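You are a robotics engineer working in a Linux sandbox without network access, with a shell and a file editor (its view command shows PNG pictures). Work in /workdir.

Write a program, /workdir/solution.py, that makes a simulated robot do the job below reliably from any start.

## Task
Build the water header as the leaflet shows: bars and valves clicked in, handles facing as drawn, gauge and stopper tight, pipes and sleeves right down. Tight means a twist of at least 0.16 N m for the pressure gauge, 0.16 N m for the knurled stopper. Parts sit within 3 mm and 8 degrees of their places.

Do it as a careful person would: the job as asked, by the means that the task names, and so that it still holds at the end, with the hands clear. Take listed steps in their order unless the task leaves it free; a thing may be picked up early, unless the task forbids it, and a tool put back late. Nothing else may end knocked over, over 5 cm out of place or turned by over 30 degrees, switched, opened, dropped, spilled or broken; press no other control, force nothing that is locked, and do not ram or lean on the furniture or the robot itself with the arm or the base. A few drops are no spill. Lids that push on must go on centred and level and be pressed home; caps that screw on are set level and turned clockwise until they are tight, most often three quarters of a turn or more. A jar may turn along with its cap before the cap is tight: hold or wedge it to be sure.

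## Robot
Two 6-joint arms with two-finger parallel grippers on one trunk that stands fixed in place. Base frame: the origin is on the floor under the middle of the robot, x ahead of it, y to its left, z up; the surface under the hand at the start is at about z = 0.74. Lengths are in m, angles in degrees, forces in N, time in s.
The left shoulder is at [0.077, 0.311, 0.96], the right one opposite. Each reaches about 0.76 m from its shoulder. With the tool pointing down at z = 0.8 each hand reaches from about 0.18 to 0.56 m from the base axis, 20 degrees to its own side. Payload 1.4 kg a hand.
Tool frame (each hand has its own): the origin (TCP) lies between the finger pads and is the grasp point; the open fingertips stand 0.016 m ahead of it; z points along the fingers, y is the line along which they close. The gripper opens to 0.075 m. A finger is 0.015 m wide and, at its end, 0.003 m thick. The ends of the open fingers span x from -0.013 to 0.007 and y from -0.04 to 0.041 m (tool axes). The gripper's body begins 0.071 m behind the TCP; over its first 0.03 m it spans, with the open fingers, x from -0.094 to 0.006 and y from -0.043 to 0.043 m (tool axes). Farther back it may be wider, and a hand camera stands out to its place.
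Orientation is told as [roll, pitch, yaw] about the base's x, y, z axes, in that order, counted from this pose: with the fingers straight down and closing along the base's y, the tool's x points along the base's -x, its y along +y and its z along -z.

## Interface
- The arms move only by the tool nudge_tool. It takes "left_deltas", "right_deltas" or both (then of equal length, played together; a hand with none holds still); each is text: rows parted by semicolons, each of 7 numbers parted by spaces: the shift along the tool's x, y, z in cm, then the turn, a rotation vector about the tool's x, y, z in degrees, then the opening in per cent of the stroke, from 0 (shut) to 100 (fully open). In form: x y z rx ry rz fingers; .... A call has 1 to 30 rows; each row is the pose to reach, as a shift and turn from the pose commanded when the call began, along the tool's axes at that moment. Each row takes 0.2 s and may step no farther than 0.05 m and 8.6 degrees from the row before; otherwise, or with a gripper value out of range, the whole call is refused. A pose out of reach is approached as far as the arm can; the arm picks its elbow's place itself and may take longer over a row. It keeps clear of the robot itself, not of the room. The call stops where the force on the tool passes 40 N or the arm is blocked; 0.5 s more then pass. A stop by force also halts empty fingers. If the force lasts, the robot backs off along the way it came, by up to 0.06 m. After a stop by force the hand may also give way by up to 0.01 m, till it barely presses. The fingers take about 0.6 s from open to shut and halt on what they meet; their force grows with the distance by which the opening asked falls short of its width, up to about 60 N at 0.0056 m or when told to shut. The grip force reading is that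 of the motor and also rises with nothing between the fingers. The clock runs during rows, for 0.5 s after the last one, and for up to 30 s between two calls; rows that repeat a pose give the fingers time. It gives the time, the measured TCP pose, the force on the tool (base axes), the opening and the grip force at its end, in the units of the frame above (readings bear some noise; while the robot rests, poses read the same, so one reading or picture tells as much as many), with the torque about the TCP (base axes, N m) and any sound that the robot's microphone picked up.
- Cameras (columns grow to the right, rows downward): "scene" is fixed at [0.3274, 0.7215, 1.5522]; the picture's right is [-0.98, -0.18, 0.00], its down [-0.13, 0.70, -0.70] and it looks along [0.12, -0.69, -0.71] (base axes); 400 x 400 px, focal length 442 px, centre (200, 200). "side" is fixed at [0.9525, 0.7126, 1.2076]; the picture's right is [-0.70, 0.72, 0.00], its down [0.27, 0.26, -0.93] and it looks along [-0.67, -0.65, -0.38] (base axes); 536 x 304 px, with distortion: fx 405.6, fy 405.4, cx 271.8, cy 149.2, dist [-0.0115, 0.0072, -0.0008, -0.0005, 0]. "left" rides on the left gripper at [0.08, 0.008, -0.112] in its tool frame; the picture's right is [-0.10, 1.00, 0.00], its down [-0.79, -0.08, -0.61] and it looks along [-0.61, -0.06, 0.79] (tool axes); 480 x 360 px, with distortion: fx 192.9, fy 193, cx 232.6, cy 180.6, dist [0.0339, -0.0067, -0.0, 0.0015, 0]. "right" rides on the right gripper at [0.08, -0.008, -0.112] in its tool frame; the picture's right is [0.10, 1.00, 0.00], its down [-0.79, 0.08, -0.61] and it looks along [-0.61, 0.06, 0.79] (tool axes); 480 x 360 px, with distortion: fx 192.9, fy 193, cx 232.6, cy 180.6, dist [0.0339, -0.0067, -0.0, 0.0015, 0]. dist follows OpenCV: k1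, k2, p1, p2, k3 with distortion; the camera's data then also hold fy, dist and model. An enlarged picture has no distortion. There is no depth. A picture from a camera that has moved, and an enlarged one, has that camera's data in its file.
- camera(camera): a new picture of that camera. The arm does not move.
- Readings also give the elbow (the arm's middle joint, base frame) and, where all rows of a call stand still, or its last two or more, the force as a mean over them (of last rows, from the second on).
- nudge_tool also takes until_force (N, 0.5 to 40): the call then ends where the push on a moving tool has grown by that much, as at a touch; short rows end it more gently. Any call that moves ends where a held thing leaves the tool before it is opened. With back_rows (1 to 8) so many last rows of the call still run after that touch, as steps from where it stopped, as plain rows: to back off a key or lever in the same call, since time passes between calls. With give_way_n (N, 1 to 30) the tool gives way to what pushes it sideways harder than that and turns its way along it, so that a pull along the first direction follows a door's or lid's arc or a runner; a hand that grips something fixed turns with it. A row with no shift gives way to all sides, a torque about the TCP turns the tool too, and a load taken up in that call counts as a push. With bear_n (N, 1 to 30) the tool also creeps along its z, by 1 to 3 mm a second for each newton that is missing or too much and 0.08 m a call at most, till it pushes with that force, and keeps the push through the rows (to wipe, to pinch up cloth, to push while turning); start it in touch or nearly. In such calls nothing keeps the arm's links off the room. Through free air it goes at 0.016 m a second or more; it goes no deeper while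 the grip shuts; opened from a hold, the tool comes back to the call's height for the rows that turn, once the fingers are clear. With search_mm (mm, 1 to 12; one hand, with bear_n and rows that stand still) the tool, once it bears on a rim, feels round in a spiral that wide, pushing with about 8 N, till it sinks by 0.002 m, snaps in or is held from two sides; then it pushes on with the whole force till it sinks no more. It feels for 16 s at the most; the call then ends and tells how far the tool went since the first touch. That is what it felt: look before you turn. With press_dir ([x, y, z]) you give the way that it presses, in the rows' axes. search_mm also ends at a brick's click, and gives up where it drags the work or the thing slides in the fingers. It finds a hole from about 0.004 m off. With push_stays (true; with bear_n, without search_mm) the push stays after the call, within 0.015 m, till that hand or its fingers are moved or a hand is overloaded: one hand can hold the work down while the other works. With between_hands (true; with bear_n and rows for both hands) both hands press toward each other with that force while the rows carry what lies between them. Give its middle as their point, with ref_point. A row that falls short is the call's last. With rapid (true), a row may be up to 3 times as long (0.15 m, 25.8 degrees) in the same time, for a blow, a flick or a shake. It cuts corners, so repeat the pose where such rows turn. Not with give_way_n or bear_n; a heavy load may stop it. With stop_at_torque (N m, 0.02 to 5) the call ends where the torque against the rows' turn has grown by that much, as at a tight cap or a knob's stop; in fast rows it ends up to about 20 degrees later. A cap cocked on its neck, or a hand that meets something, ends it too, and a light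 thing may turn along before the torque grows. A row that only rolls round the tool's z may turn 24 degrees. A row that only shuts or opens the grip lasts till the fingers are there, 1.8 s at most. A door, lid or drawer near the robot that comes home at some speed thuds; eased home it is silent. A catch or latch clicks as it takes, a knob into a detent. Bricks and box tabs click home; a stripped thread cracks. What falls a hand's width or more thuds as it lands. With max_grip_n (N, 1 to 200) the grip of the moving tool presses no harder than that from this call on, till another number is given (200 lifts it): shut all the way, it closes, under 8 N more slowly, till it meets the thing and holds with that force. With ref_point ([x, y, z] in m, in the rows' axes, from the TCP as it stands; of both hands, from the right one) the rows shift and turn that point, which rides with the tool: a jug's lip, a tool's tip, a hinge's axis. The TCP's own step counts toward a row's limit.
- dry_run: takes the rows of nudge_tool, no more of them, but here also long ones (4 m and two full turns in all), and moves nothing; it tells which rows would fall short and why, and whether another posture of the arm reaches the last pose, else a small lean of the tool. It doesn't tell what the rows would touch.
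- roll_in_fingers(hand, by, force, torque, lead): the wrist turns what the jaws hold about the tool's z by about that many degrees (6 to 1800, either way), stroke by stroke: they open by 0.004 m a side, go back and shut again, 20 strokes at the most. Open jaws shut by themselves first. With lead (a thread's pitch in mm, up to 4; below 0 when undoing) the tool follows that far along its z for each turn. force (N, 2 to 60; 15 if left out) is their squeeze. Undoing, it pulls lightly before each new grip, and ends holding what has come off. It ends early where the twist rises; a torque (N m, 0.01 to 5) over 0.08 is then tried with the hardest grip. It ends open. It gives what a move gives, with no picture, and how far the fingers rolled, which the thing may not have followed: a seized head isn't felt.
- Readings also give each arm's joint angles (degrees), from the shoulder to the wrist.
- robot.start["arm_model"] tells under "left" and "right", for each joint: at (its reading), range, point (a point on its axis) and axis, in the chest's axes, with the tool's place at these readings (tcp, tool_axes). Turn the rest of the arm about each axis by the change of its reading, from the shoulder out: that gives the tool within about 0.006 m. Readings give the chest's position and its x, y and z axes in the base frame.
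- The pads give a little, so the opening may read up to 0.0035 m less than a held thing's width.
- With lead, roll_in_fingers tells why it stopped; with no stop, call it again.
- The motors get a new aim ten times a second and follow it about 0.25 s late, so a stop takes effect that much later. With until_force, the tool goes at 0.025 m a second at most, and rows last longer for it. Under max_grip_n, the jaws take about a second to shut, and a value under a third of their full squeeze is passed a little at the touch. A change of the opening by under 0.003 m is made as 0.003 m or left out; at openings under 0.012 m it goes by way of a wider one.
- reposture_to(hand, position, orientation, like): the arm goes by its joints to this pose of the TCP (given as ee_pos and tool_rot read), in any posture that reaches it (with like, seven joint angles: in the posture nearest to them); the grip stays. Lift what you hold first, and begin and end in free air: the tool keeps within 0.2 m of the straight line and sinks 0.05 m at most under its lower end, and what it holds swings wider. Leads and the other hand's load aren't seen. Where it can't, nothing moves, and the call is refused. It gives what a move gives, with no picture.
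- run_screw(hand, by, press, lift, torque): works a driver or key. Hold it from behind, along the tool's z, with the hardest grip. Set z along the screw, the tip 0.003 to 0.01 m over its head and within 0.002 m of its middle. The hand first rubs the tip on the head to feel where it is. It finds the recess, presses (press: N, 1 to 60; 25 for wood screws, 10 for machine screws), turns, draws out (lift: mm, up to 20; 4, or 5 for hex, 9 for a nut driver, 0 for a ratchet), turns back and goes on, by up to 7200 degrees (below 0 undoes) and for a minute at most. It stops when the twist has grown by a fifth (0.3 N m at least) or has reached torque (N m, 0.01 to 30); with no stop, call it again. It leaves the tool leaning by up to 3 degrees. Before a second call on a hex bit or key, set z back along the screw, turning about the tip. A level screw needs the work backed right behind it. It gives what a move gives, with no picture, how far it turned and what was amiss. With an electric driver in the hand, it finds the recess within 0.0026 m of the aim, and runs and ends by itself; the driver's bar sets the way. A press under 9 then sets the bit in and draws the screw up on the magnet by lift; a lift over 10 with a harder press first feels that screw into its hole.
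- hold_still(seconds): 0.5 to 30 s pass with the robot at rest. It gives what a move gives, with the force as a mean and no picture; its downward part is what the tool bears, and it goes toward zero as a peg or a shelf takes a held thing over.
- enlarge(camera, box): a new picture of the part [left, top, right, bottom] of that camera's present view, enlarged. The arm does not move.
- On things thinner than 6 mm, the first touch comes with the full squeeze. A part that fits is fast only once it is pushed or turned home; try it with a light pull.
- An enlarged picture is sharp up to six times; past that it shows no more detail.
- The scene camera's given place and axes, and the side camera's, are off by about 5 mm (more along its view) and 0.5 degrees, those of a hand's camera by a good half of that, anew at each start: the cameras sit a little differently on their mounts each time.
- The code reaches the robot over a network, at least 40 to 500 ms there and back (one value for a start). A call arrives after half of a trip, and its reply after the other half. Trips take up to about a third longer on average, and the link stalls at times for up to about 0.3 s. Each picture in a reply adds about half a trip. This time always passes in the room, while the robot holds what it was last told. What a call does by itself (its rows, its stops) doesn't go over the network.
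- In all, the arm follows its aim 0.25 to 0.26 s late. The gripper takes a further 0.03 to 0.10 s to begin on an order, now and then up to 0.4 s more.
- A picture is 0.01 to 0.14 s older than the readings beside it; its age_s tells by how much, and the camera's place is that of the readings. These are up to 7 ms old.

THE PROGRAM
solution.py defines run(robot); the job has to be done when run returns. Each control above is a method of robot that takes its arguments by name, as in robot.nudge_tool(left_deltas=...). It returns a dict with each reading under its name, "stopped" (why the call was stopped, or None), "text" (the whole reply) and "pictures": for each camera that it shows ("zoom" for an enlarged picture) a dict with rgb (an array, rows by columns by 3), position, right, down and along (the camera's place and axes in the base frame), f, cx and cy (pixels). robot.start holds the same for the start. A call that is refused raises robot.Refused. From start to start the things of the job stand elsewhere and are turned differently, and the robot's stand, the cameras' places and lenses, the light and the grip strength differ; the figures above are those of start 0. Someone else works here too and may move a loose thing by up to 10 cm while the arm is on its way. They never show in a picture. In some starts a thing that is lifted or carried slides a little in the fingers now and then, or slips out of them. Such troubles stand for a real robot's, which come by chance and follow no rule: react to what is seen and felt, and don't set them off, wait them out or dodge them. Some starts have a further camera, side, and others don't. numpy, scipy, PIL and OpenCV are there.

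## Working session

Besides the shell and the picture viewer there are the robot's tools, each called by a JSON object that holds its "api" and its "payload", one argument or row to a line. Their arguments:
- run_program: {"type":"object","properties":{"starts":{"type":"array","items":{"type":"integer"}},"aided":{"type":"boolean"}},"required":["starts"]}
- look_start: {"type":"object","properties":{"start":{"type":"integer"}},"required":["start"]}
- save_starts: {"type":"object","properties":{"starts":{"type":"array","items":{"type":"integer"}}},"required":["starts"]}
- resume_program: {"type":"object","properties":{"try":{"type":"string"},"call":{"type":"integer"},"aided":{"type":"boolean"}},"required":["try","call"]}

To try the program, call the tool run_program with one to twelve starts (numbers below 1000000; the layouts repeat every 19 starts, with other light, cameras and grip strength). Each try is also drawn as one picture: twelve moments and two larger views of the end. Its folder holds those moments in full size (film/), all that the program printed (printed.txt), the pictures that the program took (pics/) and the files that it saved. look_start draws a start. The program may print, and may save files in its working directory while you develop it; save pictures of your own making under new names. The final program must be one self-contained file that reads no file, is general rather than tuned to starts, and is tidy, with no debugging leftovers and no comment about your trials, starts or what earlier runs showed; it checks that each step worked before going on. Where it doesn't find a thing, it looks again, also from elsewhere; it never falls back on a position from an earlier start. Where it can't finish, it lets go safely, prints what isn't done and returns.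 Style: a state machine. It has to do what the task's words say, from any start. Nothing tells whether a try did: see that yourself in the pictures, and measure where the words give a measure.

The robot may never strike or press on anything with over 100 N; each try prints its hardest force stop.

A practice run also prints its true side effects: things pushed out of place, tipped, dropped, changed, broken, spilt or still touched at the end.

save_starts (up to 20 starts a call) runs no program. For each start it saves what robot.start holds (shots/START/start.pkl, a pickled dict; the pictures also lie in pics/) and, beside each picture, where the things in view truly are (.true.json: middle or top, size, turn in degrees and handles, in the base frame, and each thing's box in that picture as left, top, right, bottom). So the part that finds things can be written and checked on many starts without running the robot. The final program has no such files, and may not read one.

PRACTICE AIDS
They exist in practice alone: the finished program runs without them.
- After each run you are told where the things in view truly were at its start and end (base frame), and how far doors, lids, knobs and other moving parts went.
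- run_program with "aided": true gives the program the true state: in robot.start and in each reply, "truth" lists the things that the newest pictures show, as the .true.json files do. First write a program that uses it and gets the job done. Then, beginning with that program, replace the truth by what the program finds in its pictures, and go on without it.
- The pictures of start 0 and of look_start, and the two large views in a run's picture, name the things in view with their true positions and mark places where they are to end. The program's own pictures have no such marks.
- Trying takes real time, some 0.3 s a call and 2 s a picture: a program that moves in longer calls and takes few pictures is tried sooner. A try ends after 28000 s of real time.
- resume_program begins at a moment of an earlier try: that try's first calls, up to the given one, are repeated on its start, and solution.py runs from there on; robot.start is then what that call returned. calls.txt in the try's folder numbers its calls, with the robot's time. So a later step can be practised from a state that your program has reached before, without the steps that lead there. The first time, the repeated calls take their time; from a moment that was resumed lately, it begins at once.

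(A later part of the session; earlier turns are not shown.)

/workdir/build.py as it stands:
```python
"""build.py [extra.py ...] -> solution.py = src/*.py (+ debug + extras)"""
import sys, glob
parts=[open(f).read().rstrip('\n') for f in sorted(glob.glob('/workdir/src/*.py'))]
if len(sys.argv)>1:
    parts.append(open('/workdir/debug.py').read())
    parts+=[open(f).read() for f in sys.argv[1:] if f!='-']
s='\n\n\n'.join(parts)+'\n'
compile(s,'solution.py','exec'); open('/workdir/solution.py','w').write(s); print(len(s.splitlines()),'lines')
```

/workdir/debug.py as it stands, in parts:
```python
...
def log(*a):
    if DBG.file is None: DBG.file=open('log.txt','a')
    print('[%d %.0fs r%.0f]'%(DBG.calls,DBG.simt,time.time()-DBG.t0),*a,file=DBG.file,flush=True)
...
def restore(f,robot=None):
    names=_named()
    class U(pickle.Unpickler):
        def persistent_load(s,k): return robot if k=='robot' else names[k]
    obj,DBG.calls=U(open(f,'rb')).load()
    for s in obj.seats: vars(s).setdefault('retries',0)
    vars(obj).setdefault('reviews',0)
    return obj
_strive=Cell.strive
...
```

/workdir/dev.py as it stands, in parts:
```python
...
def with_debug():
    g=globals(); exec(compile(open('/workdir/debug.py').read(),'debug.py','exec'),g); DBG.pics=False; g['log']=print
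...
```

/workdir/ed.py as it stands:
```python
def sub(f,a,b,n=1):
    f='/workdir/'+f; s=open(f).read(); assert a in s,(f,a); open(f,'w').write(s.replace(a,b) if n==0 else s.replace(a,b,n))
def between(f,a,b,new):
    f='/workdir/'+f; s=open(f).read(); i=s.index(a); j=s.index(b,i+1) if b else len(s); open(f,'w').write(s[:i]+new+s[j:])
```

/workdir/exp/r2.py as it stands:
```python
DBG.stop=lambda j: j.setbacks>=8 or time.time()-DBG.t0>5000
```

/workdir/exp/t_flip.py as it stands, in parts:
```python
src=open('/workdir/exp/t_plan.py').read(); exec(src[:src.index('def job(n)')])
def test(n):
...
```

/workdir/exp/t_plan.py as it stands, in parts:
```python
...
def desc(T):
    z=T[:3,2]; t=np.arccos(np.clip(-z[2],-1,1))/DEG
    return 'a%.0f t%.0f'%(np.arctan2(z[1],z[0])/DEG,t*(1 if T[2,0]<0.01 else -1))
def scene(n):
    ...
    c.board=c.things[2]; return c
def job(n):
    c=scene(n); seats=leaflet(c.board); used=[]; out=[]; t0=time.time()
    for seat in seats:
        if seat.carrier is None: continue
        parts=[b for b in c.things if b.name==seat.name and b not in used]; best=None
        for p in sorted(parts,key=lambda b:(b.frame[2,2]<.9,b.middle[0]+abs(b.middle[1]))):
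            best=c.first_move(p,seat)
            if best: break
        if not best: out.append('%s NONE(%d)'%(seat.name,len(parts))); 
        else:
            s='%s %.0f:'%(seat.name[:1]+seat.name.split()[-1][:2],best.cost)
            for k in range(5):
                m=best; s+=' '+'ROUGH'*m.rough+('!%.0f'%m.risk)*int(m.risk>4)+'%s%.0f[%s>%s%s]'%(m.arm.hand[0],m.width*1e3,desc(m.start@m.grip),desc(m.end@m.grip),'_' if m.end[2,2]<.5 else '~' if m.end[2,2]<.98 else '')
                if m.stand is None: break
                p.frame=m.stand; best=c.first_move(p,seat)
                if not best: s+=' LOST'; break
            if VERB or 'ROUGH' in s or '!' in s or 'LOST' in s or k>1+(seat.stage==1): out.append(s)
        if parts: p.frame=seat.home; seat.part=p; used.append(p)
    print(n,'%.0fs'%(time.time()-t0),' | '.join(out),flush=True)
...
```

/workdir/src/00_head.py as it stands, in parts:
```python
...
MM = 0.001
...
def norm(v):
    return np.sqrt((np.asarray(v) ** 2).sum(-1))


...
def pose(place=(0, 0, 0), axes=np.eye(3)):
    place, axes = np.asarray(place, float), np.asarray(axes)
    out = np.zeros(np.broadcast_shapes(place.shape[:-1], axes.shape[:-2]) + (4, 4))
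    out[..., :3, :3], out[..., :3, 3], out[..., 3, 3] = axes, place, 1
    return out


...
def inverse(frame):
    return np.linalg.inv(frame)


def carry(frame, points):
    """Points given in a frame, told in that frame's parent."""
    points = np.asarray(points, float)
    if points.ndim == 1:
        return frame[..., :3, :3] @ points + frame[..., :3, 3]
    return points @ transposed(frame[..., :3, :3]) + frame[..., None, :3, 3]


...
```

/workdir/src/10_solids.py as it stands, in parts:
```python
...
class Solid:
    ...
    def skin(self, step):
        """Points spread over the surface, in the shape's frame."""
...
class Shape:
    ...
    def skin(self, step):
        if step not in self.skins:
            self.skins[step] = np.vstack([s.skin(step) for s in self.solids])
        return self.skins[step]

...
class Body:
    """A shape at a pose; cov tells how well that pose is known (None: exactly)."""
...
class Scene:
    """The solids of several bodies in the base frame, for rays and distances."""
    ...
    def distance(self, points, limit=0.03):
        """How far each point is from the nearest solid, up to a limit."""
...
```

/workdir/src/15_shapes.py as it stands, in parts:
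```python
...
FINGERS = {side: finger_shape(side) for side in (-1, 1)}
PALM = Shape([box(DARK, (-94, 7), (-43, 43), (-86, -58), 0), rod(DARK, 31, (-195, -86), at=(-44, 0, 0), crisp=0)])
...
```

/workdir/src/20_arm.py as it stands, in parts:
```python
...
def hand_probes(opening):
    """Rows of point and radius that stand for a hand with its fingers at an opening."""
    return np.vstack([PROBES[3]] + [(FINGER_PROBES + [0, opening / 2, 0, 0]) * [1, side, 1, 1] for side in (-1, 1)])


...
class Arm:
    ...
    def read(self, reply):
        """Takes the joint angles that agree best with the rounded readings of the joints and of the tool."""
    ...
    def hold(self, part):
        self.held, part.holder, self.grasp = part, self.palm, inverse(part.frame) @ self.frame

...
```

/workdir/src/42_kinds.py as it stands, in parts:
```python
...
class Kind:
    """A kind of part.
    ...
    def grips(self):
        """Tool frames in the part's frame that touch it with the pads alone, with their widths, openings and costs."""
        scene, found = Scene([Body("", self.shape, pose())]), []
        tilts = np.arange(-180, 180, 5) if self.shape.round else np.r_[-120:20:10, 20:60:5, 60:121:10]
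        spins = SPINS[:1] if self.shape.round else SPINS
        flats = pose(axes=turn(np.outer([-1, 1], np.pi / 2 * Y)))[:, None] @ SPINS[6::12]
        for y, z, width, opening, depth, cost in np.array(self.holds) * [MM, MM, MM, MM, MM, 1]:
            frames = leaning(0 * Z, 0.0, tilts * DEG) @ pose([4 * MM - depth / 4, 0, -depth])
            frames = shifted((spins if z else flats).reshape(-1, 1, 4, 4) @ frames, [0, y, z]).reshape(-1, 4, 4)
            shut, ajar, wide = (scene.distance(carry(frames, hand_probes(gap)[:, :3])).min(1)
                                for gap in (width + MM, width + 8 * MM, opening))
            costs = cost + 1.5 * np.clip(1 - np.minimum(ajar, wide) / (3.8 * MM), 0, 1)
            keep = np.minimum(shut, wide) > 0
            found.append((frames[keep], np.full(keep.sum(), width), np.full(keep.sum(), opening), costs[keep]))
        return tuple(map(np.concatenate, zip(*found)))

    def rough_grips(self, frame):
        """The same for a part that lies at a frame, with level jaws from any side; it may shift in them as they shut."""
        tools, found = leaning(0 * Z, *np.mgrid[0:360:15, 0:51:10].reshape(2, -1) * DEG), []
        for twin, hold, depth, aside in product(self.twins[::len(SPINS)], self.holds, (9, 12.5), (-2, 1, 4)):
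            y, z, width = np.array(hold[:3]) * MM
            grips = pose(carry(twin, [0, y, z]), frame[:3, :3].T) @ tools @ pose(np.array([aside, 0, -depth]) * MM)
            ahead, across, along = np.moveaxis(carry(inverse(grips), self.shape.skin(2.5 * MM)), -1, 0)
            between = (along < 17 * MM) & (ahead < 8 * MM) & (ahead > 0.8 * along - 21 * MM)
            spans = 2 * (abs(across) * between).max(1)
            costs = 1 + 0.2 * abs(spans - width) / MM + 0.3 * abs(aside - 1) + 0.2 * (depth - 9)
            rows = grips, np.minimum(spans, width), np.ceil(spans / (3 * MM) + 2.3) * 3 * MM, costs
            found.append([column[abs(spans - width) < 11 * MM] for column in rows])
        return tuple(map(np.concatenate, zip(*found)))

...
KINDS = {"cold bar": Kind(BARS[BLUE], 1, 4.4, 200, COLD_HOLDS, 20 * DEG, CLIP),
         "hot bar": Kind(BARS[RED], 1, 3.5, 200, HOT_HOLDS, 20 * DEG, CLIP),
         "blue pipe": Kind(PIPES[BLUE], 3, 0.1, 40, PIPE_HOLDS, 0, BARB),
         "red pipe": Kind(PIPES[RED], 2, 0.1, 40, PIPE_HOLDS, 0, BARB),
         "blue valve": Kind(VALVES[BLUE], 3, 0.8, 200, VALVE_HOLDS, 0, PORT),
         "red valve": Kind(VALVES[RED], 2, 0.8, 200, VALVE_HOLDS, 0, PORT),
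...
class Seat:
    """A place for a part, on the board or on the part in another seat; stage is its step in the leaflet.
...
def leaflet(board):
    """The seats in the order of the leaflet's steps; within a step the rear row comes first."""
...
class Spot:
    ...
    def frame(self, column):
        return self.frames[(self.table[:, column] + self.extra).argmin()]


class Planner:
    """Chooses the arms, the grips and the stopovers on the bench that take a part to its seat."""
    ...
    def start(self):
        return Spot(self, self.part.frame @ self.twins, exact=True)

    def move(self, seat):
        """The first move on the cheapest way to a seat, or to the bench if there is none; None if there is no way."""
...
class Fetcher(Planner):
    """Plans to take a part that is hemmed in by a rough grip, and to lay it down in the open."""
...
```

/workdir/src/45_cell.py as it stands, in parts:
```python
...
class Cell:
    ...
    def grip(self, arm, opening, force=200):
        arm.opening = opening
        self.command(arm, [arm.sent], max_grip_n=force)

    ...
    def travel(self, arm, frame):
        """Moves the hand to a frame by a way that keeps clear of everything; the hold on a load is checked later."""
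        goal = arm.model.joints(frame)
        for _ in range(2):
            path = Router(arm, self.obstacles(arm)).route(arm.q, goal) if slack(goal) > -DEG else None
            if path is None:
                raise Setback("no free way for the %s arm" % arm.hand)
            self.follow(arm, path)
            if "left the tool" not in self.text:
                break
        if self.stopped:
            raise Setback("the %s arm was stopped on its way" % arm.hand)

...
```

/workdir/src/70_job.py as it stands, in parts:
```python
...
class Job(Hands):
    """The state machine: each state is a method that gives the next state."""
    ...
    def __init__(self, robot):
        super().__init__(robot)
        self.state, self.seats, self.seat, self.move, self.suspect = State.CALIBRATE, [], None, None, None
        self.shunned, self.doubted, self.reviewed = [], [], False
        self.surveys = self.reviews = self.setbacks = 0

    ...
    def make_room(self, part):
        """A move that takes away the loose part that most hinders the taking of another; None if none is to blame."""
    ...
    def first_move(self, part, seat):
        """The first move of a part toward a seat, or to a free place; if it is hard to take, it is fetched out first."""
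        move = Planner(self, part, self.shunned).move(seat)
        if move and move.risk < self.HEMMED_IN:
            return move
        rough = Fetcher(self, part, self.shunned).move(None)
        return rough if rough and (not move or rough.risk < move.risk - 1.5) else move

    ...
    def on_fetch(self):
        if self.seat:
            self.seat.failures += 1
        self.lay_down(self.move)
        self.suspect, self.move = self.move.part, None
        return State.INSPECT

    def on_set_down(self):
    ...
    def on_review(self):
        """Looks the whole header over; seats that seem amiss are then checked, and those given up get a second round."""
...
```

```bash
cd /workdir && ls runs/047_start51/fit | awk -F_ '$1>=100 && $1<=107' | tr '\n' ' '; ./M 3 0.9 runs/047_start51/fit/0104_0.jpg runs/047_start51/fit/0107_0.jpg runs/047_start57/fit/0851_0.jpg runs/047_start57/fit/0913_0.jpg runs/047_start57/fit/0849_0.jpg runs/047_start57/fit/0981_0.jpg; sed -n 1,125p src/30_vision.py
```

```text
0100_0.jpg 0103_0.jpg 0104_0.jpg 0107_0.jpg # ---------------------------------------------------------------- pictures

def colour_features(rgb):
    """Redness, blueness and brightness on log scales."""
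    logs = np.log(np.maximum(rgb, 0) + np.float32(8))
    return np.stack([logs[..., 0] - logs[..., 1], logs[..., 2] - logs[..., 1], logs.mean(-1)], -1)


class View:
    """A picture without distortion, and the pose of the camera on its mount."""

    def __init__(self, picture, mount=None):
        self.f, self.centre = picture["f"], np.array([picture["cx"], picture["cy"]]) - 0.5
        self.rgb = np.asarray(picture["rgb"], np.float32)
        self.size = np.array(self.rgb.shape[1::-1])
        if "dist" in picture:
            lens, ideal = (np.array([[self.f, 0, self.centre[0]], [0, fy, self.centre[1]], [0, 0, 1]])
                           for fy in (picture["fy"], self.f))
            maps = cv2.initUndistortRectifyMap(lens, np.array(picture["dist"], float), None, ideal,
                                               tuple(self.size), cv2.CV_32FC1)
            self.rgb = cv2.remap(self.rgb, *maps, cv2.INTER_CUBIC, borderMode=cv2.BORDER_REPLICATE)
        self.frame, self.mount = camera_frame(picture), mount
        self.tint, self.blurred, self.hidden = np.zeros(3), {}, None

    @property
    def eye(self):
        return self.frame[:3, 3]

    def project(self, points):
        local = (points - self.eye) @ self.frame[:3, :3]
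        depth = np.maximum(local[..., 2], 1e-4)
        return local[..., :2] * (self.f / depth)[..., None] + self.centre, depth

    def rays(self, pixels):
        flat = (pixels - self.centre) / self.f
        return unit(np.concatenate([flat, np.ones_like(flat[..., :1])], -1)) @ self.frame[:3, :3].T

    def holds(self, pixels, margin=3):
        return ((pixels > margin) & (pixels < self.size - 1 - margin)).all(-1)

    def shows(self, pixels):
        """Whether pixels lie in the picture and aren't hidden by the robot."""
        columns, rows = np.clip(pixels, 0, self.size - 1).astype(int).T
        return self.holds(pixels) & ~self.hidden[rows, columns]

    def sight(self, body):
        """How well a still shows a body: the part of it that is in the picture, times its scale there."""
        pixels, depth = self.project(carry(body.frame, body.shape.swatches[0]))
        return self.shows(pixels).mean() * self.f / norm(body.middle - self.eye)

    def mask(self, solids, margin):
        """The pixels that are covered by the hulls of some sets of points."""
        mask = np.zeros(self.size[::-1], np.uint8)
        for points in solids:
            pixels, depth = self.project(points)
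            if (depth > 0.01).sum() > 2:
                hull = cv2.convexHull(np.clip(pixels[depth > 0.01], -5000, 5000).round().astype(np.int32))
                cv2.fillConvexPoly(mask, hull, 1)
        return cv2.dilate(mask, np.ones((2 * margin + 1,) * 2, np.uint8)) > 0

    def still(self):
        """A copy that no longer rides on the arm."""
        still = copy(self)
        still.mount = None
        return still

    def box_round(self, points):
        """A box of the picture's proportions that holds some points, or None if they aren't in view."""
        pixels = self.project(np.asarray(points))[0]
        if not self.holds(pixels.mean(0), 10):
            return None
        low, high = pixels.min(0) - 8, pixels.max(0) + 8
        half = self.size / 2 * np.clip(((high - low) / self.size).max(), 1 / 5, 0.7)
        middle = np.clip((low + high) / 2, half + 1, self.size - half - 1)
        return [int(n) for n in np.r_[middle - half, middle + half]]

    def sample(self, pixels, blur):
        blur = round(2 * blur) / 2 + 0.2
        if blur not in self.blurred:
            self.blurred[blur] = cv2.GaussianBlur(self.rgb, (0, 0), blur)
        return cv2.remap(self.blurred[blur], pixels.astype(np.float32), None, cv2.INTER_LINEAR,
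                         borderMode=cv2.BORDER_REPLICATE)

    def adapt(self, tint):
        """Takes the bench's hue as known, and its brightness from the wood in this picture."""
        colours = colour_features(self.rgb[::6, ::6]).reshape(-1, 3)
        wooden = norm(colours[:, :2] - tint[:2]) < 0.07
        self.tint = np.r_[tint[:2], np.median(np.r_[colours[wooden, 2] - 0.05, [tint[2]] * 150])]

    def likeness(self, rgb):
        """For each colour, its row in the table LIKENESS."""
        cells = (colour_features(rgb) - self.tint - COLOUR_LOW) / COLOUR_STEP + 0.5
        return np.ravel_multi_index(tuple(np.moveaxis(cells.astype(int), -1, 0)), COLOUR_CELLS, mode="clip")


class Outline:
    """The edges that a scene should show in a view, and the evidence across each of them."""

    STEPS = 14

    def __init__(self, view, scene, wanted):
        self.view, self.scene = view, scene
        rows = [np.zeros((0, 8))]
        pixels, depth = view.project(scene.centre)
        shown = view.holds(pixels, -(2 * view.f * scene.reach / depth)[:, None])
        for i in np.nonzero(shown & (scene.crisp > 0) & wanted[scene.owner])[0]:
            rows.append(self.candidates(i))
        rows = np.vstack(rows)
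        pixels, depth = view.project(rows[:, :3])
        along = (view.project(rows[:, :3] + 1e-4 * rows[:, 3:6])[0] - pixels) * (depth / view.f / 1e-4)[:, None]
        keep = view.holds(pixels, 4) & (depth > 0.04) & (norm(along) > 0.3)
        if view.mount is None:
            keep &= view.shows(pixels)
        rows, pixels, depth, along = rows[keep], pixels[keep], depth[keep], along[keep]
        solid, scale = rows[:, 6].astype(int), view.f / depth
        across = unit(along) @ [[0, 1], [-1, 0]]
        side = np.maximum(1.0, 0.6 * MM * scale)
        one, two = (scene.cast(view.eye, view.rays(pixels + s * side[:, None] * across)) for s in (-1, 1))
        front = norm(rows[:, :3] - view.eye) - 2 * MM - 3 * side / scale
        keep = (one[1] == solid) | (two[1] == solid)
        for hit in (one, two):
            keep &= (hit[1] == solid) | (hit[0] > front)
        step = abs(one[0] - two[0]) > 4 * MM + 6 * side / scale
        keep &= (one[2] != two[2]) | step | ((one[3] * two[3]).sum(1) < 0.7)
        self.points, self.pixels, self.across = rows[keep, :3], pixels[keep], across[keep]
```

View /workdir/tmp/m.png

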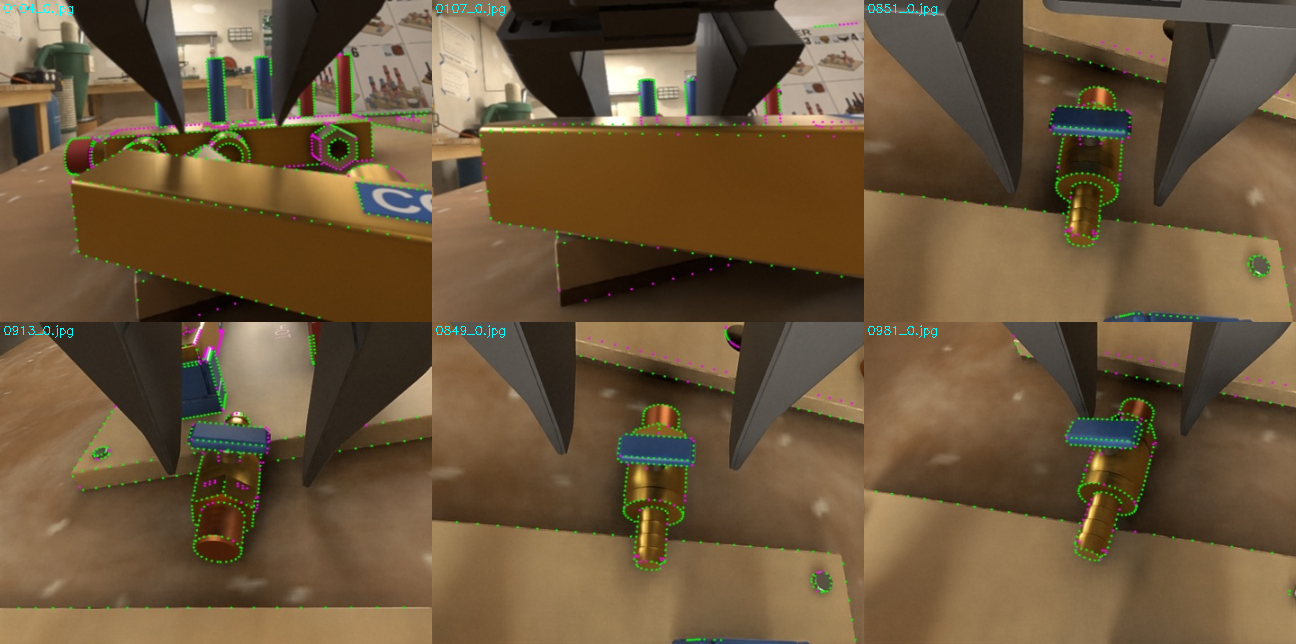

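```bash
cd /workdir && cat > tmp/a.py <<'EOF'
exec(open('/workdir/dev.py').read())
for name,k in KINDS.items():
    G,W,O,C=k.grips; sc=Scene([Body('',k.shape,pose())])
    aj=np.array([sc.distance(carry(g,hand_probes(w+8*MM)[:,:3])).min() for g,w in zip(G,W)])/MM
    print(name,len(G),np.histogram(aj,[0,1,2,2.5,3,3.5,3.8,9])[0])
exec(open('/workdir/debug.py').read()); log=print
for n in ('0844','0906'):
    j=restore(glob.glob('runs/047_start57/ck/%s_CHOOSE.pkl'%n)[0]); j2=restore(sorted(f for f in glob.glob('runs/047_start57/ck/*_RECOVER.pkl') if f.split('/')[-1]>n)[0]); m=j2.move
    sc=Scene([Body('',m.part.shape,pose())]); print([ (sc.distance(carry(m.grip,hand_probes(m.width+d*MM)[:,:3])).min()/MM).round(1) for d in (1,4,8)])
EOF
python tmp/a.py
```

```text
cold bar 903 [ 19 136 216 164  30 128 210]
hot bar 910 [ 20 124 216 169  34 146 201]
blue pipe 211 [  3   0   1   0   0   0 207]
red pipe 211 [  3   0   1   0   0   0 207]
blue valve 2393 [ 108  320  136  134  297  237 1151]
red valve 2393 [ 108  320  136  134  297  237 1151]
gauge 216 [  0   0   0   0   0   0 216]
stopper 288 [  0   0   0   0   0   0 288]
sleeve 216 [  0   0   0   0   0   0 216]
[np.float32(0.5), np.float32(1.3), np.float32(2.6)]
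[np.float32(0.5), np.float32(2.0), np.float32(3.2)]
```

```bash
cd /workdir && cat > tmp/a.py <<'EOF'
exec(open('/workdir/dev.py').read()); with_debug()
def graze(shape,g,w):
    sc=Scene([Body('',shape,pose())]); return min(sc.distance(carry(g,hand_probes(w+MM)[:,:3]+s*MM)).min() for s in np.array([[2.5,0,0],[-2.5,0,0],[0,0,2.5]]))
import collections
R=collections.defaultdict(list)
for f in sorted(glob.glob('runs/04[567]*/ck/*_SET_DOWN.pkl')+glob.glob('runs/04[567]*/ck/*_ENTER.pkl')):
    try: m=restore(f).move
    except Exception as e: continue
    R[m.part.name,round(m.width/MM)].append(graze(m.part.shape,m.grip,m.width)/MM)
for k,v in sorted(R.items()): v=np.array(v); print(k,len(v),(v<0).sum(),(v<-.5).sum())
for n in ('0844','0906'):
    m=restore(sorted(f for f in glob.glob('runs/047_start57/ck/*_RECOVER.pkl') if f.split('/')[-1]>n)[0]).move; print(graze(m.part.shape,m.grip,m.width)/MM)
EOF
python tmp/a.py; grep -h "didn't close" runs/04[3-7]*/log.txt | cut -d' ' -f4- | sort | uniq -c
```

```text
('blue pipe', 16) 50 0 0
('blue valve', 11) 4 0 0
('blue valve', 16) 1 1 1
('blue valve', 24) 51 0 0
('cold bar', 24) 35 1 0
('cold bar', 28) 1 0 0
('gauge', 47) 15 0 0
('hot bar', 24) 31 0 0
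('hot bar', 28) 7 0 0
('red pipe', 16) 28 0 0
('red valve', 11) 16 0 0
('red valve', 16) 5 5 5
('red valve', 24) 30 0 0
('sleeve', 19) 75 0 0
('stopper', 29) 17 0 0
0.4990497
0.24341609
      4 *** SETBACK the fingers didn't close on the blue valve as they should
      7 *** SETBACK the fingers didn't close on the red valve as they should
      1 *** SETBACK the fingers didn't close on the sleeve as they should
      1 *** SETBACK the fingers didn't close on the stopper as they should
```

```bash
cd /workdir && cat > tmp/e.py <<'EOF'
from ed import *
between('src/42_kinds.py','            shut, ajar, wide = (scene.distance','            found.append((frames[keep]','''            ajar, wide = (scene.distance(carry(frames, hand_probes(gap)[:, :3])).min(1) for gap in (width + 8 * MM, opening))
            shut = self.leeway(frames, width)
            costs = cost + 1.5 * np.clip(1 - np.minimum(ajar, wide) / (3.8 * MM), 0, 1) + 3 * np.clip(1 - shut / (2.5 * MM), 0, 1)
            keep = np.minimum(shut, wide) > 0
''')
sub('src/42_kinds.py','''    def rough_grips(self, frame):''','''    def leeway(self, grips, width):
        """For each grip, how far the fingers stay clear of whatever is wider than the place that they hold."""
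        jaws = Scene([Body("", FINGERS[side], pose(side * width / 2 * Y)) for side in (-1, 1)] + [Body("", PALM, pose())])
        points = carry(inverse(grips), self.shape.skin(2.5 * MM))
        gaps, wider = np.ones(points.shape[:2]), (abs(points[..., 1]) > width / 2 + 0.5 * MM) | (points[..., 2] < -0.04)
        gaps[wider] = jaws.distance(points[wider])
        return gaps.min(1)

    def rough_grips(self, frame):''')
sub('src/45_cell.py','''            if "left the tool" not in self.text:
                break
''','''            if "left the tool" not in self.text and self.stopped != "out of reach":
                break
''')
EOF
PYTHONPATH=. python tmp/e.py; cat > tmp/a.py <<'EOF'
exec(open('/workdir/dev.py').read()); with_debug()
for name,k in KINDS.items():
    t=time.time(); G,W,O,C=k.grips; print(name,len(G),'%.1fs'%(time.time()-t),end='; ')
print()
def graze(m): return KINDS[m.part.name].leeway(m.grip[None],m.width)[0]/MM
import collections
R=collections.defaultdict(list)
for f in sorted(glob.glob('runs/04[567]*/ck/*_SET_DOWN.pkl')+glob.glob('runs/04[567]*/ck/*_ENTER.pkl')):
    try: m=restore(f).move
    except Exception as e: continue
    R[m.part.name,round(m.width/MM)].append(graze(m))
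for k,v in sorted(R.items()): v=np.array(v); print(k,len(v),(v<0).sum(),(v<1.5).sum(),(v<2.5).sum())
for f in sorted(glob.glob('runs/04[3-7]*/log.txt')):
    for l in open(f):
        if "didn't close" in l:
            n=int(l[1:].split()[0])
            try: m=restore(f[:-7]+'ck/%04d_RECOVER.pkl'%n).move; print(f[5:16],n,m.part.name,round(m.width/MM),m.rough,round(graze(m),1))
            except Exception as e: print(f,n,'?')
EOF
python tmp/a.py
```

```text
cold bar 902 4.8s; hot bar 907 3.6s; blue pipe 209 0.1s; red pipe 209 0.1s; blue valve 2292 3.5s; red valve 2292 3.5s; Traceback (most recent call last):
  File "/workdir/tmp/a.py", line 3, in <module>
    t=time.time(); G,W,O,C=k.grips; print(name,len(G),'%.1fs'%(time.time()-t),end='; ')
                           ^^^^^^^
    val = self.func(instance)
  File "/workdir/src/42_kinds.py", line 48, in grips
    shut = self.leeway(frames, width)
  File "/workdir/src/42_kinds.py", line 59, in leeway
    gaps[wider] = jaws.distance(points[wider])
                  ~~~~~~~~~~~~~^^^^^^^^^^^^^^^
  File "/workdir/src/10_solids.py", line 248, in distance
    near = (lows < flat.max(0)).all(1) & (highs > flat.min(0)).all(1)
                   ~~~~~~~~^^^
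    return umr_maximum(a, axis, None, out, keepdims, initial, where)
ValueError: zero-size array to reduction operation maximum which has no identity
```

```bash
cd /workdir && sed -n '/def distance(self, points/,$p' src/10_solids.py | tail -32; cat > tmp/e.py <<'EOF'
from ed import *
sub('src/10_solids.py',"(lows < flat.max(0)).all(1) & (highs > flat.min(0)).all(1)","(lows < flat.max(0, initial=-9)).all(1) & (highs > flat.min(0, initial=9)).all(1)")
EOF
PYTHONPATH=. python tmp/e.py; python tmp/a.py
```

```text
    def distance(self, points, limit=0.03):
        """How far each point is from the nearest solid, up to a limit."""
        flat = points.reshape(-1, 3).astype(np.float32)
        out = np.full(len(flat), limit, np.float32)
        spans = (abs(self.axes) @ self.half[..., None])[..., 0] + limit
        lows, highs = self.centre - spans, self.centre + spans
        near = (lows < flat.max(0)).all(1) & (highs > flat.min(0)).all(1)
        columns = np.ascontiguousarray(flat.T)
        for owner in np.unique(self.owner[near]):
            group = np.nonzero(near & (self.owner == owner))[0]
            close = inside_box(columns, lows[group].min(0), highs[group].max(0))
            nearby = columns[:, close]
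            for i in group if len(close) else ():
                chosen = close[inside_box(nearby, lows[i], highs[i])]
                if len(chosen):
                    local = self.axes[i].T @ (flat[chosen] - self.centre[i]).T
                    gap = (self.planes[i, :, :3] @ local + self.planes[i, :, 3:]).max(0)
                    if self.radius[i]:
                        gap = np.maximum(gap, np.hypot(local[0], local[1]) - self.radius[i])
                    out[chosen] = np.minimum(out[chosen], gap)
        return out.reshape(points.shape[:-1])


def inside_box(columns, low, high):
    low, high = low.astype(np.float32)[:, None], high.astype(np.float32)[:, None]
    return np.nonzero(((columns > low) & (columns < high)).all(0))[0]


cold bar 902 4.7s; hot bar 907 3.3s; blue pipe 209 0.1s; red pipe 209 0.1s; blue valve 2292 3.5s; red valve 2292 3.4s; gauge 216 0.1s; stopper 288 0.1s; sleeve 216 0.1s; 
('blue pipe', 16) 50 0 0 0
('blue valve', 11) 4 0 0 0
('blue valve', 16) 1 0 0 1
('blue valve', 24) 51 0 0 0
('cold bar', 24) 35 0 0 8
('cold bar', 28) 1 0 0 0
('gauge', 47) 15 0 0 0
('hot bar', 24) 31 0 0 16
('hot bar', 28) 7 0 0 0
('red pipe', 16) 28 0 0 0
('red valve', 11) 16 0 1 1
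('red valve', 16) 5 1 4 5
('red valve', 24) 30 0 0 0
('sleeve', 19) 75 0 0 0
('stopper', 29) 17 0 0 0
runs/043_start41/log.txt 260 ?
runs/043_start41/log.txt 504 ?
runs/043_start43/log.txt 250 ?
runs/043_start43/log.txt 1174 ?
runs/044_start46/log.txt 790 ?
045_start49 299 stopper 29 False 1000.0
046_start48 554 red valve 11 False 3.0
046_start48 621 red valve 24 True -2.2
046_start48 687 red valve 16 False -0.2
046_start57 865 blue valve 24 False -1.2
046_start57 933 blue valve 24 False -1.1
047_start57 859 blue valve 24 False -1.2
047_start57 922 blue valve 24 False -1.1
```

```bash
cd /workdir && time ./T exp/t_plan.py 0 1 2 3 4 5 6 7 8 9 10 11 12 13 14 15 16 17 18 | cut -c1-330
```

```text
0 55s bva 23: !5r16[a91 t-7>a150 t15_] l24[a60 t-35>a-60 t55] r24[a-45 t10>a13 t10]
1 57s 
2 18s 
3 56s sleeve NONE(1)
4 43s rva 6: ROUGHr16[a-90 t40>a60 t40_] l24[a-112 t-29>a-75 t60] l24[a-60 t30>a-1 t30]
5 32s rva 13: !6r11[a19 t51>a-75 t-40] l24[a-150 t30>a-1 t30] | ssl 9: !5r19[a-79 t34>a-31 t-55]
6 46s sst 5: ROUGHr29[a15 t30>a45 t30_] r29[a45 t8>a60 t5_] r29[a-120 t-35>a16 t55] | rva 13: !5r11[a-28 t30>a-45 t-60] l24[a-120 t30>a1 t30]
7 54s hba 20: !5l28[a80 t30>a-30 t30_] r24[a60 t40>a150 t-30~] l24[a-75 t25>a-45 t25] | rva 5: ROUGHr16[a-45 t40>a75 t40_] l11[a-110 t-29>a-30 t60] l24[a-120 t30>a0 t30] | ssl 8: !4r19[a72 t33>a-30 t-55]
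8 56s rva 7: ROUGH!5r16[a-90 t40>a60 t40_] ROUGHl11[a77 t0>a-2 t0_] ROUGHl11[a-2 t0>a-2 t0_] ROUGHl11[a-2 t0>a-2 t0_] ROUGHl11[a-2 t0>a-2 t0_]
9 37s 
10 37s rva 26: !6r11[a-33 t25>a-11 t31_] r11[a-120 t-30>a60 t60] r24[a-15 t25>a13 t25]
11 38s ssl 4: ROUGHr19[a-88 t0>a65 t0_] r19[a118 t-31>a44 t55]
12 29s rva 27: !7r16[a-40 t-17>a-0 t30_] l24[a90 t-30>a-60 t60] l24[a-60 t30>a0 t30]
13 44s rva 13: !5r11[a-28 t30>a-45 t-60] l24[a-120 t30>a0 t30]
14 30s ssl 6: !4r19[a-84 t-34>a31 t55] | sleeve NONE(0)
15 35s rva 8: ROUGH!4r16[a-60 t10>a60 t10_] l24[a-107 t-31>a-45 t60] l24[a-60 t30>a1 t30]
16 49s rva 13: !5r11[a-11 t30>a-45 t-60] l24[a-120 t25>a3 t25]
17 36s rva 7: ROUGHr24[a138 t0>a138 t0_] ROUGHr16[a138 t0>a138 t0_] l24[a48 t-29>a-45 t60] l24[a-60 t35>a-1 t35]
18 44s rva 5: ROUGHr11[a-60 t20>a60 t20_] l24[a51 t-37>a-45 t55] l24[a-60 t30>a1 t30]
real	6m48.560s
user	12m55.586s
sys	0m9.184s
```

```bash
cd /workdir && cat > tmp/a.py <<'EOF'
src=open('/workdir/exp/t_plan.py').read(); exec(src[:src.index('def job(n)')])
n=int(sys.argv[1]); c=scene(n); seats=leaflet(c.board)
for seat in seats[:4]:
    p=[b for b in c.things if b.name==seat.name][0]; p.frame=seat.home; seat.part=p
name='sleeve' if n==3 else 'red valve'
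p=[b for b in c.things if b.name==name and b.frame[2,2]<.9][0]; print(n,p.frame.round(3),p.middle)
if n==3:
    print('take',Planner(c,p,[]).start().giving.min(),'fetch',Fetcher(c,p,[]).move(None), 'room',(lambda m:m and m.part.name)(c.make_room(p)))
    sys.exit()
seat=[s for s in seats if s.name==name][1]
for k in range(3):
    m=Planner(c,p,[]).move(seat); r=Fetcher(c,p,[]).move(None)
    for x in (m,r): print('  ',x and (x.rough,x.arm.hand,round(x.cost,1),round(x.risk,1),x.width,desc(x.start@x.grip),desc(x.end@x.grip),x.stand[:3,3]))
    p.frame=r.stand; print(p.frame.round(3))
EOF
./T tmp/a.py 8 3; grep -n "VALVE" src/15_shapes.py; sed -n '/^def valve/,/^$/p' src/15_shapes.py
```

```text
Traceback (most recent call last):
  File "/workdir/tmp/a.py", line 6, in <module>
    p=[b for b in c.things if b.name==name and b.frame[2,2]<.9][0]; print(n,p.frame.round(3),p.middle)
      ~~~~~~~~~~~~~~~~~~~~~~~~~~~~~~~~~~~~~~~~~~~~~~~~~~~~~~~~~^^^
IndexError: list index out of range
Traceback (most recent call last):
  File "/workdir/tmp/a.py", line 14, in <module>
    p.frame=r.stand; print(p.frame.round(3))
            ^^^^^^^
AttributeError: 'NoneType' object has no attribute 'stand'
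 [ 0.04  0.03 -1.   -0.4 ]
 [-0.13 -0.99 -0.04  0.75]
 [ 0.    0.    0.    1.  ]] [ 0.59 -0.44  0.75]
   (False, 'right', np.float64(27.7), np.float64(7.5), np.float64(0.0158), 'a-70 t-19', 'a120 t-20', array([ 0.31, -0.24,  0.75]))
   None
8 [[-0.99  0.14 -0.04  0.58]
45:VALVES = {colour: valve_shape(colour) for colour in (RED, BLUE)}
def valve_shape(colour):
    return Shape([rod(COPPER, 7.88, (0, 13.1)), nut(BRASS, 21.6, (13.1, 19.3)),
                  rod(BRASS, 12, (19.3, 42.8), crisp=0.6), rod(BRASS, 11.45, (42.8, 47.2)),
                  rod(BRASS, 5.6, (47.2, 65)), rod(BRASS, 4.5, (65, 67.2), crisp=0.5),
                  rod(STEEL, 4, (-18.8, -10), X, (0, 0, 31.7), crisp=0.5),
                  box(colour, (-23, -18.8), (-13.6, 13.6), (26.9, 36.5))])
```

```bash
cd /workdir && cat > tmp/e.py <<'EOF'
from ed import *
between('src/70_job.py','''        """The first move of a part toward a seat, or to a free place;''','        rough = Fetcher(','''        """The first move of a part toward a seat, or to a free place; if it is hard to take, it is fetched out once."""
        move = Planner(self, part, self.shunned).move(seat)
        if move and (move.risk < self.HEMMED_IN or any(norm(part.middle - place) < 0.035 for place in self.fetched)):
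            return move
''')
sub('src/70_job.py','self.shunned, self.doubted, self.reviewed = [], [], False','self.shunned, self.fetched, self.doubted, self.reviewed = [], [], [], False')
sub('src/70_job.py','''        self.suspect, self.move = self.move.part, None
''','''        self.suspect, self.move = self.move.part, None
        self.fetched.append(self.suspect.middle)
''')
sub('debug.py',"    vars(obj).setdefault('reviews',0)\n","    vars(obj).setdefault('reviews',0); vars(obj).setdefault('fetched',[])\n")
sub('exp/t_plan.py',"p.frame=m.stand; best=","p.frame=m.stand; c.fetched+=[p.middle]*m.rough; best=")
EOF
PYTHONPATH=. python tmp/e.py; ./T exp/t_plan.py 8 17 | cut -c1-400; cat > tmp/a.py <<'EOF'
src=open('/workdir/exp/t_plan.py').read(); exec(src[:src.index('def job(n)')])
c=scene(3)
for b in c.things[7:]:
    if b.name=='sleeve': print(b.middle,b.frame[2,2],Planner(c,b,[]).start().giving.min(),(lambda m:m and m.risk)(Fetcher(c,b,[]).move(None)))
EOF
python tmp/a.py
```

```text
8 47s hba 5: l24[a-3 t30>a-14 t30] | cba 8: l24[a-150 t37>a-120 t-40] l24[a-15 t20>a-44 t20] | sst 5: r29[a60 t50>a46 t50] | gga 1: r47[a15 t30>a46 t30] | rva 5: r24[a16 t10>a-15 t10] l24[a-45 t30>a-14 t30] | rva 7: ROUGH!5r16[a-90 t40>a60 t40_] !10l11[a-155 t39>a45 t-60] l24[a-60 t35>a1 t35] | bva 6: r24[a16 t50>a16 t50] | bva 2: r24[a15 t45>a16 t45] | bva 8: r24[a55 t-19>a120 t-50] l24[a-90 t20>
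17 45s hba 5: l24[a5 t29>a-1 t30] | cba 9: l24[a162 t-11>a-0 t60~] l24[a75 t-20>a-106 t-20] | sst 4: r29[a-0 t45>a44 t45] | gga 1: r47[a15 t25>a44 t25] | rva 5: r24[a179 t0>a0 t0] l24[a-45 t30>a-16 t30] | rva 7: ROUGHr24[a138 t0>a138 t0_] !7r11[a73 t33>a-60 t-60] l24[a-60 t35>a-1 t35] | bva 1: l24[a-17 t35>a-16 t35] | bva 3: r24[a14 t45>a14 t45] | bva 1: r24[a14 t35>a14 t35] | rpi 1: l16[a15 t35>a
[ 0.4  -0.21  0.76] 1.0 0.5052580597966336 1.7835268573268173
[ 0.37 -0.34  0.76] 0.9999999999999999 0.3793848950778105 1.6877006837878437
[ 0.5  -0.05  0.76] 1.0 1.1489279384948305 2.1727906996871744
[ 0.36 -0.39  0.76] 0.9999999999999998 0.34769514974513865 1.656927108913797
[ 0.38 -0.29  0.76] 1.0 0.41787528458702206 1.7758890511444116
```

```bash
cd /workdir && ./T exp/t_mock.py 4 8 && python build.py exp/r2.py && rm -rf bak/048 && cp -r src bak/048
```

```text
the header is built
the header is built
4 done 19 setbacks 0 sim 1573 real 108
8 done 19 setbacks 0 sim 1615 real 91
3156 lines
```

{"api": "run_program", "payload": {
  "starts": [47,61,63,65],
  "aided": true
}}

```text
start 47: the program ran to its end; ended at 2036 s after 1477 calls; force stops 0; side effects: none; picture: runs/048_start47/film.png
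truly, at the start (base frame, m): blue pipe stub middle [0.45, 0.53, 0.796], turned -64.0 degrees; copper sleeve middle [0.438, -0.335, 0.764], turned -137.0 degrees; blue pipe stub middle [0.472, 0.485, 0.796], turned -64.0 degrees; copper sleeve middle [0.425, -0.27, 0.764], turned -90.0 degrees; blue pipe stub middle [0.494, 0.439, 0.796], turned -64.0 degrees; copper sleeve middle [0.425, -0.22, 0.764], turned -90.0 degrees; red pipe stub middle [0.516, 0.394, 0.796], turned -64.0 degrees; copper sleeve middle [0.425, -0.17, 0.764], turned -90.0 degrees; red pipe stub middle [0.537, 0.349, 0.796], turned -64.0 degrees; copper sleeve middle [0.425, -0.12, 0.764], turned -90.0 degrees; cold water bar middle [0.362, 0.319, 0.77], turned -70.0 degrees; blue handled valve middle [0.458, -0.067, 0.774], turned -165.0 degrees; blue handled valve middle [0.494, -0.17, 0.778], turned -90.0 degrees; blue handled valve middle [0.494, -0.22, 0.778], turned -90.0 degrees; hot water bar middle [0.461, 0.377, 0.77], turned -55.0 degrees; red handled valve middle [0.494, -0.27, 0.778], turned -90.0 degrees
truly, at the end (base frame, m): blue pipe stub middle [0.46, 0.169, 0.878], turned -154.0 degrees; copper sleeve middle [0.552, 0.095, 0.866], turned -91.0 degrees; blue pipe stub middle [0.46, 0.12, 0.878], turned 165.0 degrees; copper sleeve middle [0.46, 0.169, 0.846], turned -42.0 degrees; blue pipe stub middle [0.46, 0.07, 0.878], turned -121.0 degrees; copper sleeve middle [0.46, 0.12, 0.846], turned -54.0 degrees; red pipe stub middle [0.551, 0.094, 0.898], turned -92.0 degrees; copper sleeve middle [0.459, 0.07, 0.846], turned -63.0 degrees; red pipe stub middle [0.552, 0.145, 0.898], turned -120.0 degrees; copper sleeve middle [0.552, 0.145, 0.866], turned -63.0 degrees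; cold water bar middle [0.46, 0.098, 0.783], turned -90.0 degrees; blue handled valve middle [0.454, 0.17, 0.824], turned -91.0 degrees; blue handled valve middle [0.454, 0.12, 0.824], turned -92.0 degrees; blue handled valve middle [0.454, 0.07, 0.824], turned -91.0 degrees; hot water bar middle [0.552, 0.098, 0.803], turned -90.0 degrees; red handled valve middle [0.546, 0.095, 0.844], turned -89.0 degrees
setback: the red valve has slipped from the hand
the header is built

start 61: the program ran to its end; ended at 1871 s after 1440 calls; force stops 0; side effects: none; picture: runs/048_start61/film.png
truly, at the start (base frame, m): blue pipe stub middle [0.592, 0.501, 0.796], turned -89.0 degrees; copper sleeve middle [0.415, -0.39, 0.764], turned -86.0 degrees; blue pipe stub middle [0.593, 0.451, 0.796], turned -89.0 degrees; copper sleeve middle [0.411, -0.34, 0.764], turned -86.0 degrees; blue pipe stub middle [0.593, 0.401, 0.796], turned -89.0 degrees; copper sleeve middle [0.408, -0.29, 0.764], turned -86.0 degrees; red pipe stub middle [0.594, 0.351, 0.796], turned -89.0 degrees; copper sleeve middle [0.405, -0.24, 0.764], turned -86.0 degrees; red pipe stub middle [0.594, 0.301, 0.796], turned -89.0 degrees; copper sleeve middle [0.451, -0.13, 0.748], turned 7.0 degrees; cold water bar middle [0.34, 0.387, 0.762], turned -42.0 degrees; blue handled valve middle [0.47, -0.186, 0.778], turned -86.0 degrees; blue handled valve middle [0.474, -0.236, 0.778], turned -86.0 degrees; blue handled valve middle [0.477, -0.285, 0.778], turned -86.0 degrees; hot water bar middle [0.519, 0.332, 0.77], turned 96.0 degrees; red handled valve middle [0.48, -0.335, 0.778], turned -86.0 degrees
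truly, at the end (base frame, m): blue pipe stub middle [0.46, 0.07, 0.878], turned -120.0 degrees; copper sleeve middle [0.46, 0.069, 0.846], turned -31.0 degrees; blue pipe stub middle [0.46, 0.12, 0.878], turned -121.0 degrees; copper sleeve middle [0.459, 0.02, 0.846], turned -41.0 degrees; blue pipe stub middle [0.459, 0.02, 0.878], turned -92.0 degrees; copper sleeve middle [0.553, 0.095, 0.867], turned -62.0 degrees; red pipe stub middle [0.552, 0.045, 0.898], turned -106.0 degrees; copper sleeve middle [0.459, 0.12, 0.846], turned -62.0 degrees; red pipe stub middle [0.553, 0.094, 0.899], turned -121.0 degrees; copper sleeve middle [0.552, 0.046, 0.866], turned -43.0 degrees; cold water bar middle [0.46, 0.048, 0.783], turned -90.0 degrees; blue handled valve middle [0.454, 0.12, 0.824], turned -91.0 degrees; blue handled valve middle [0.454, 0.02, 0.824], turned -91.0 degrees; blue handled valve middle [0.454, 0.07, 0.824], turned -90.0 degrees; hot water bar middle [0.552, 0.048, 0.803], turned -90.0 degrees; red handled valve middle [0.546, 0.095, 0.845], turned -90.0 degrees
the header is built

start 63: the program ran to its end; ended at 2060 s after 1532 calls; force stops 1, the hardest at 40 N; side effects: none; picture: runs/048_start63/film.png
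truly, at the start (base frame, m): blue pipe stub middle [0.494, 0.483, 0.796], turned -81.0 degrees; copper sleeve middle [0.425, -0.37, 0.764], turned -90.0 degrees; blue pipe stub middle [0.501, 0.433, 0.796], turned -81.0 degrees; copper sleeve middle [0.425, -0.32, 0.764], turned -90.0 degrees; blue pipe stub middle [0.509, 0.384, 0.796], turned -81.0 degrees; copper sleeve middle [0.425, -0.27, 0.764], turned -90.0 degrees; red pipe stub middle [0.517, 0.334, 0.796], turned -81.0 degrees; copper sleeve middle [0.425, -0.22, 0.764], turned -90.0 degrees; red pipe stub middle [0.525, 0.285, 0.796], turned -81.0 degrees; copper sleeve middle [0.425, -0.17, 0.764], turned -90.0 degrees; cold water bar middle [0.34, 0.21, 0.767], turned 64.0 degrees; blue handled valve middle [0.46, -0.118, 0.774], turned 165.0 degrees; blue handled valve middle [0.494, -0.22, 0.778], turned -90.0 degrees; blue handled valve middle [0.494, -0.27, 0.778], turned -90.0 degrees; hot water bar middle [0.441, 0.302, 0.77], turned -84.0 degrees; red handled valve middle [0.494, -0.32, 0.778], turned -90.0 degrees
truly, at the end (base frame, m): blue pipe stub middle [0.46, 0.02, 0.878], turned -158.0 degrees; copper sleeve middle [0.551, 0.096, 0.866], turned -42.0 degrees; blue pipe stub middle [0.459, 0.119, 0.878], turned 163.0 degrees; copper sleeve middle [0.551, 0.044, 0.867], turned -58.0 degrees; blue pipe stub middle [0.46, 0.07, 0.878], turned -157.0 degrees; copper sleeve middle [0.46, 0.119, 0.846], turned -47.0 degrees; red pipe stub middle [0.551, 0.044, 0.899], turned -112.0 degrees; copper sleeve middle [0.46, 0.02, 0.846], turned -65.0 degrees; red pipe stub middle [0.552, 0.095, 0.898], turned -138.0 degrees; copper sleeve middle [0.46, 0.07, 0.846], turned -47.0 degrees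; cold water bar middle [0.46, 0.048, 0.783], turned -90.0 degrees; blue handled valve middle [0.454, 0.12, 0.824], turned -90.0 degrees; blue handled valve middle [0.454, 0.07, 0.824], turned -90.0 degrees; blue handled valve middle [0.454, 0.02, 0.824], turned -90.0 degrees; hot water bar middle [0.552, 0.048, 0.803], turned -90.0 degrees; red handled valve middle [0.546, 0.095, 0.844], turned -90.0 degrees
the header is built

start 65: the program ran to its end; ended at 2459 s after 1653 calls; force stops 0; side effects: none; picture: runs/048_start65/film.png
truly, at the start (base frame, m): blue pipe stub middle [0.49, 0.508, 0.796], turned -78.0 degrees; copper sleeve middle [0.475, -0.32, 0.764], turned -90.0 degrees; blue pipe stub middle [0.5, 0.459, 0.796], turned -78.0 degrees; copper sleeve middle [0.475, -0.27, 0.764], turned -90.0 degrees; blue pipe stub middle [0.511, 0.41, 0.796], turned -78.0 degrees; copper sleeve middle [0.475, -0.22, 0.764], turned -90.0 degrees; red pipe stub middle [0.521, 0.361, 0.796], turned -78.0 degrees; copper sleeve middle [0.475, -0.17, 0.764], turned -90.0 degrees; red pipe stub middle [0.532, 0.313, 0.796], turned -78.0 degrees; copper sleeve middle [0.475, -0.12, 0.764], turned -90.0 degrees; cold water bar middle [0.299, 0.265, 0.76], turned 153.0 degrees; blue handled valve middle [0.586, -0.062, 0.768], turned -159.0 degrees; blue handled valve middle [0.544, -0.17, 0.778], turned -90.0 degrees; blue handled valve middle [0.544, -0.22, 0.778], turned -90.0 degrees; hot water bar middle [0.437, 0.396, 0.777], turned -78.0 degrees; red handled valve middle [0.544, -0.27, 0.778], turned -90.0 degrees
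truly, at the end (base frame, m): blue pipe stub middle [0.51, 0.17, 0.878], turned -165.0 degrees; copper sleeve middle [0.51, 0.17, 0.846], turned -46.0 degrees; blue pipe stub middle [0.51, 0.07, 0.878], turned -109.0 degrees; copper sleeve middle [0.51, 0.071, 0.846], turned -19.0 degrees; blue pipe stub middle [0.511, 0.119, 0.878], turned -110.0 degrees; copper sleeve middle [0.603, 0.095, 0.866], turned -69.0 degrees; red pipe stub middle [0.602, 0.095, 0.898], turned -92.0 degrees; copper sleeve middle [0.51, 0.119, 0.846], turned -41.0 degrees; red pipe stub middle [0.602, 0.145, 0.898], turned -120.0 degrees; copper sleeve middle [0.602, 0.145, 0.866], turned -61.0 degrees; cold water bar middle [0.51, 0.098, 0.783], turned -90.0 degrees; blue handled valve middle [0.504, 0.17, 0.824], turned -90.0 degrees; blue handled valve middle [0.504, 0.12, 0.824], turned -91.0 degrees; blue handled valve middle [0.504, 0.07, 0.824], turned -91.0 degrees; hot water bar middle [0.602, 0.098, 0.803], turned -90.0 degrees; red handled valve middle [0.596, 0.145, 0.844], turned -89.0 degrees
setback: the sleeve doesn't show where it should
the header is built
```

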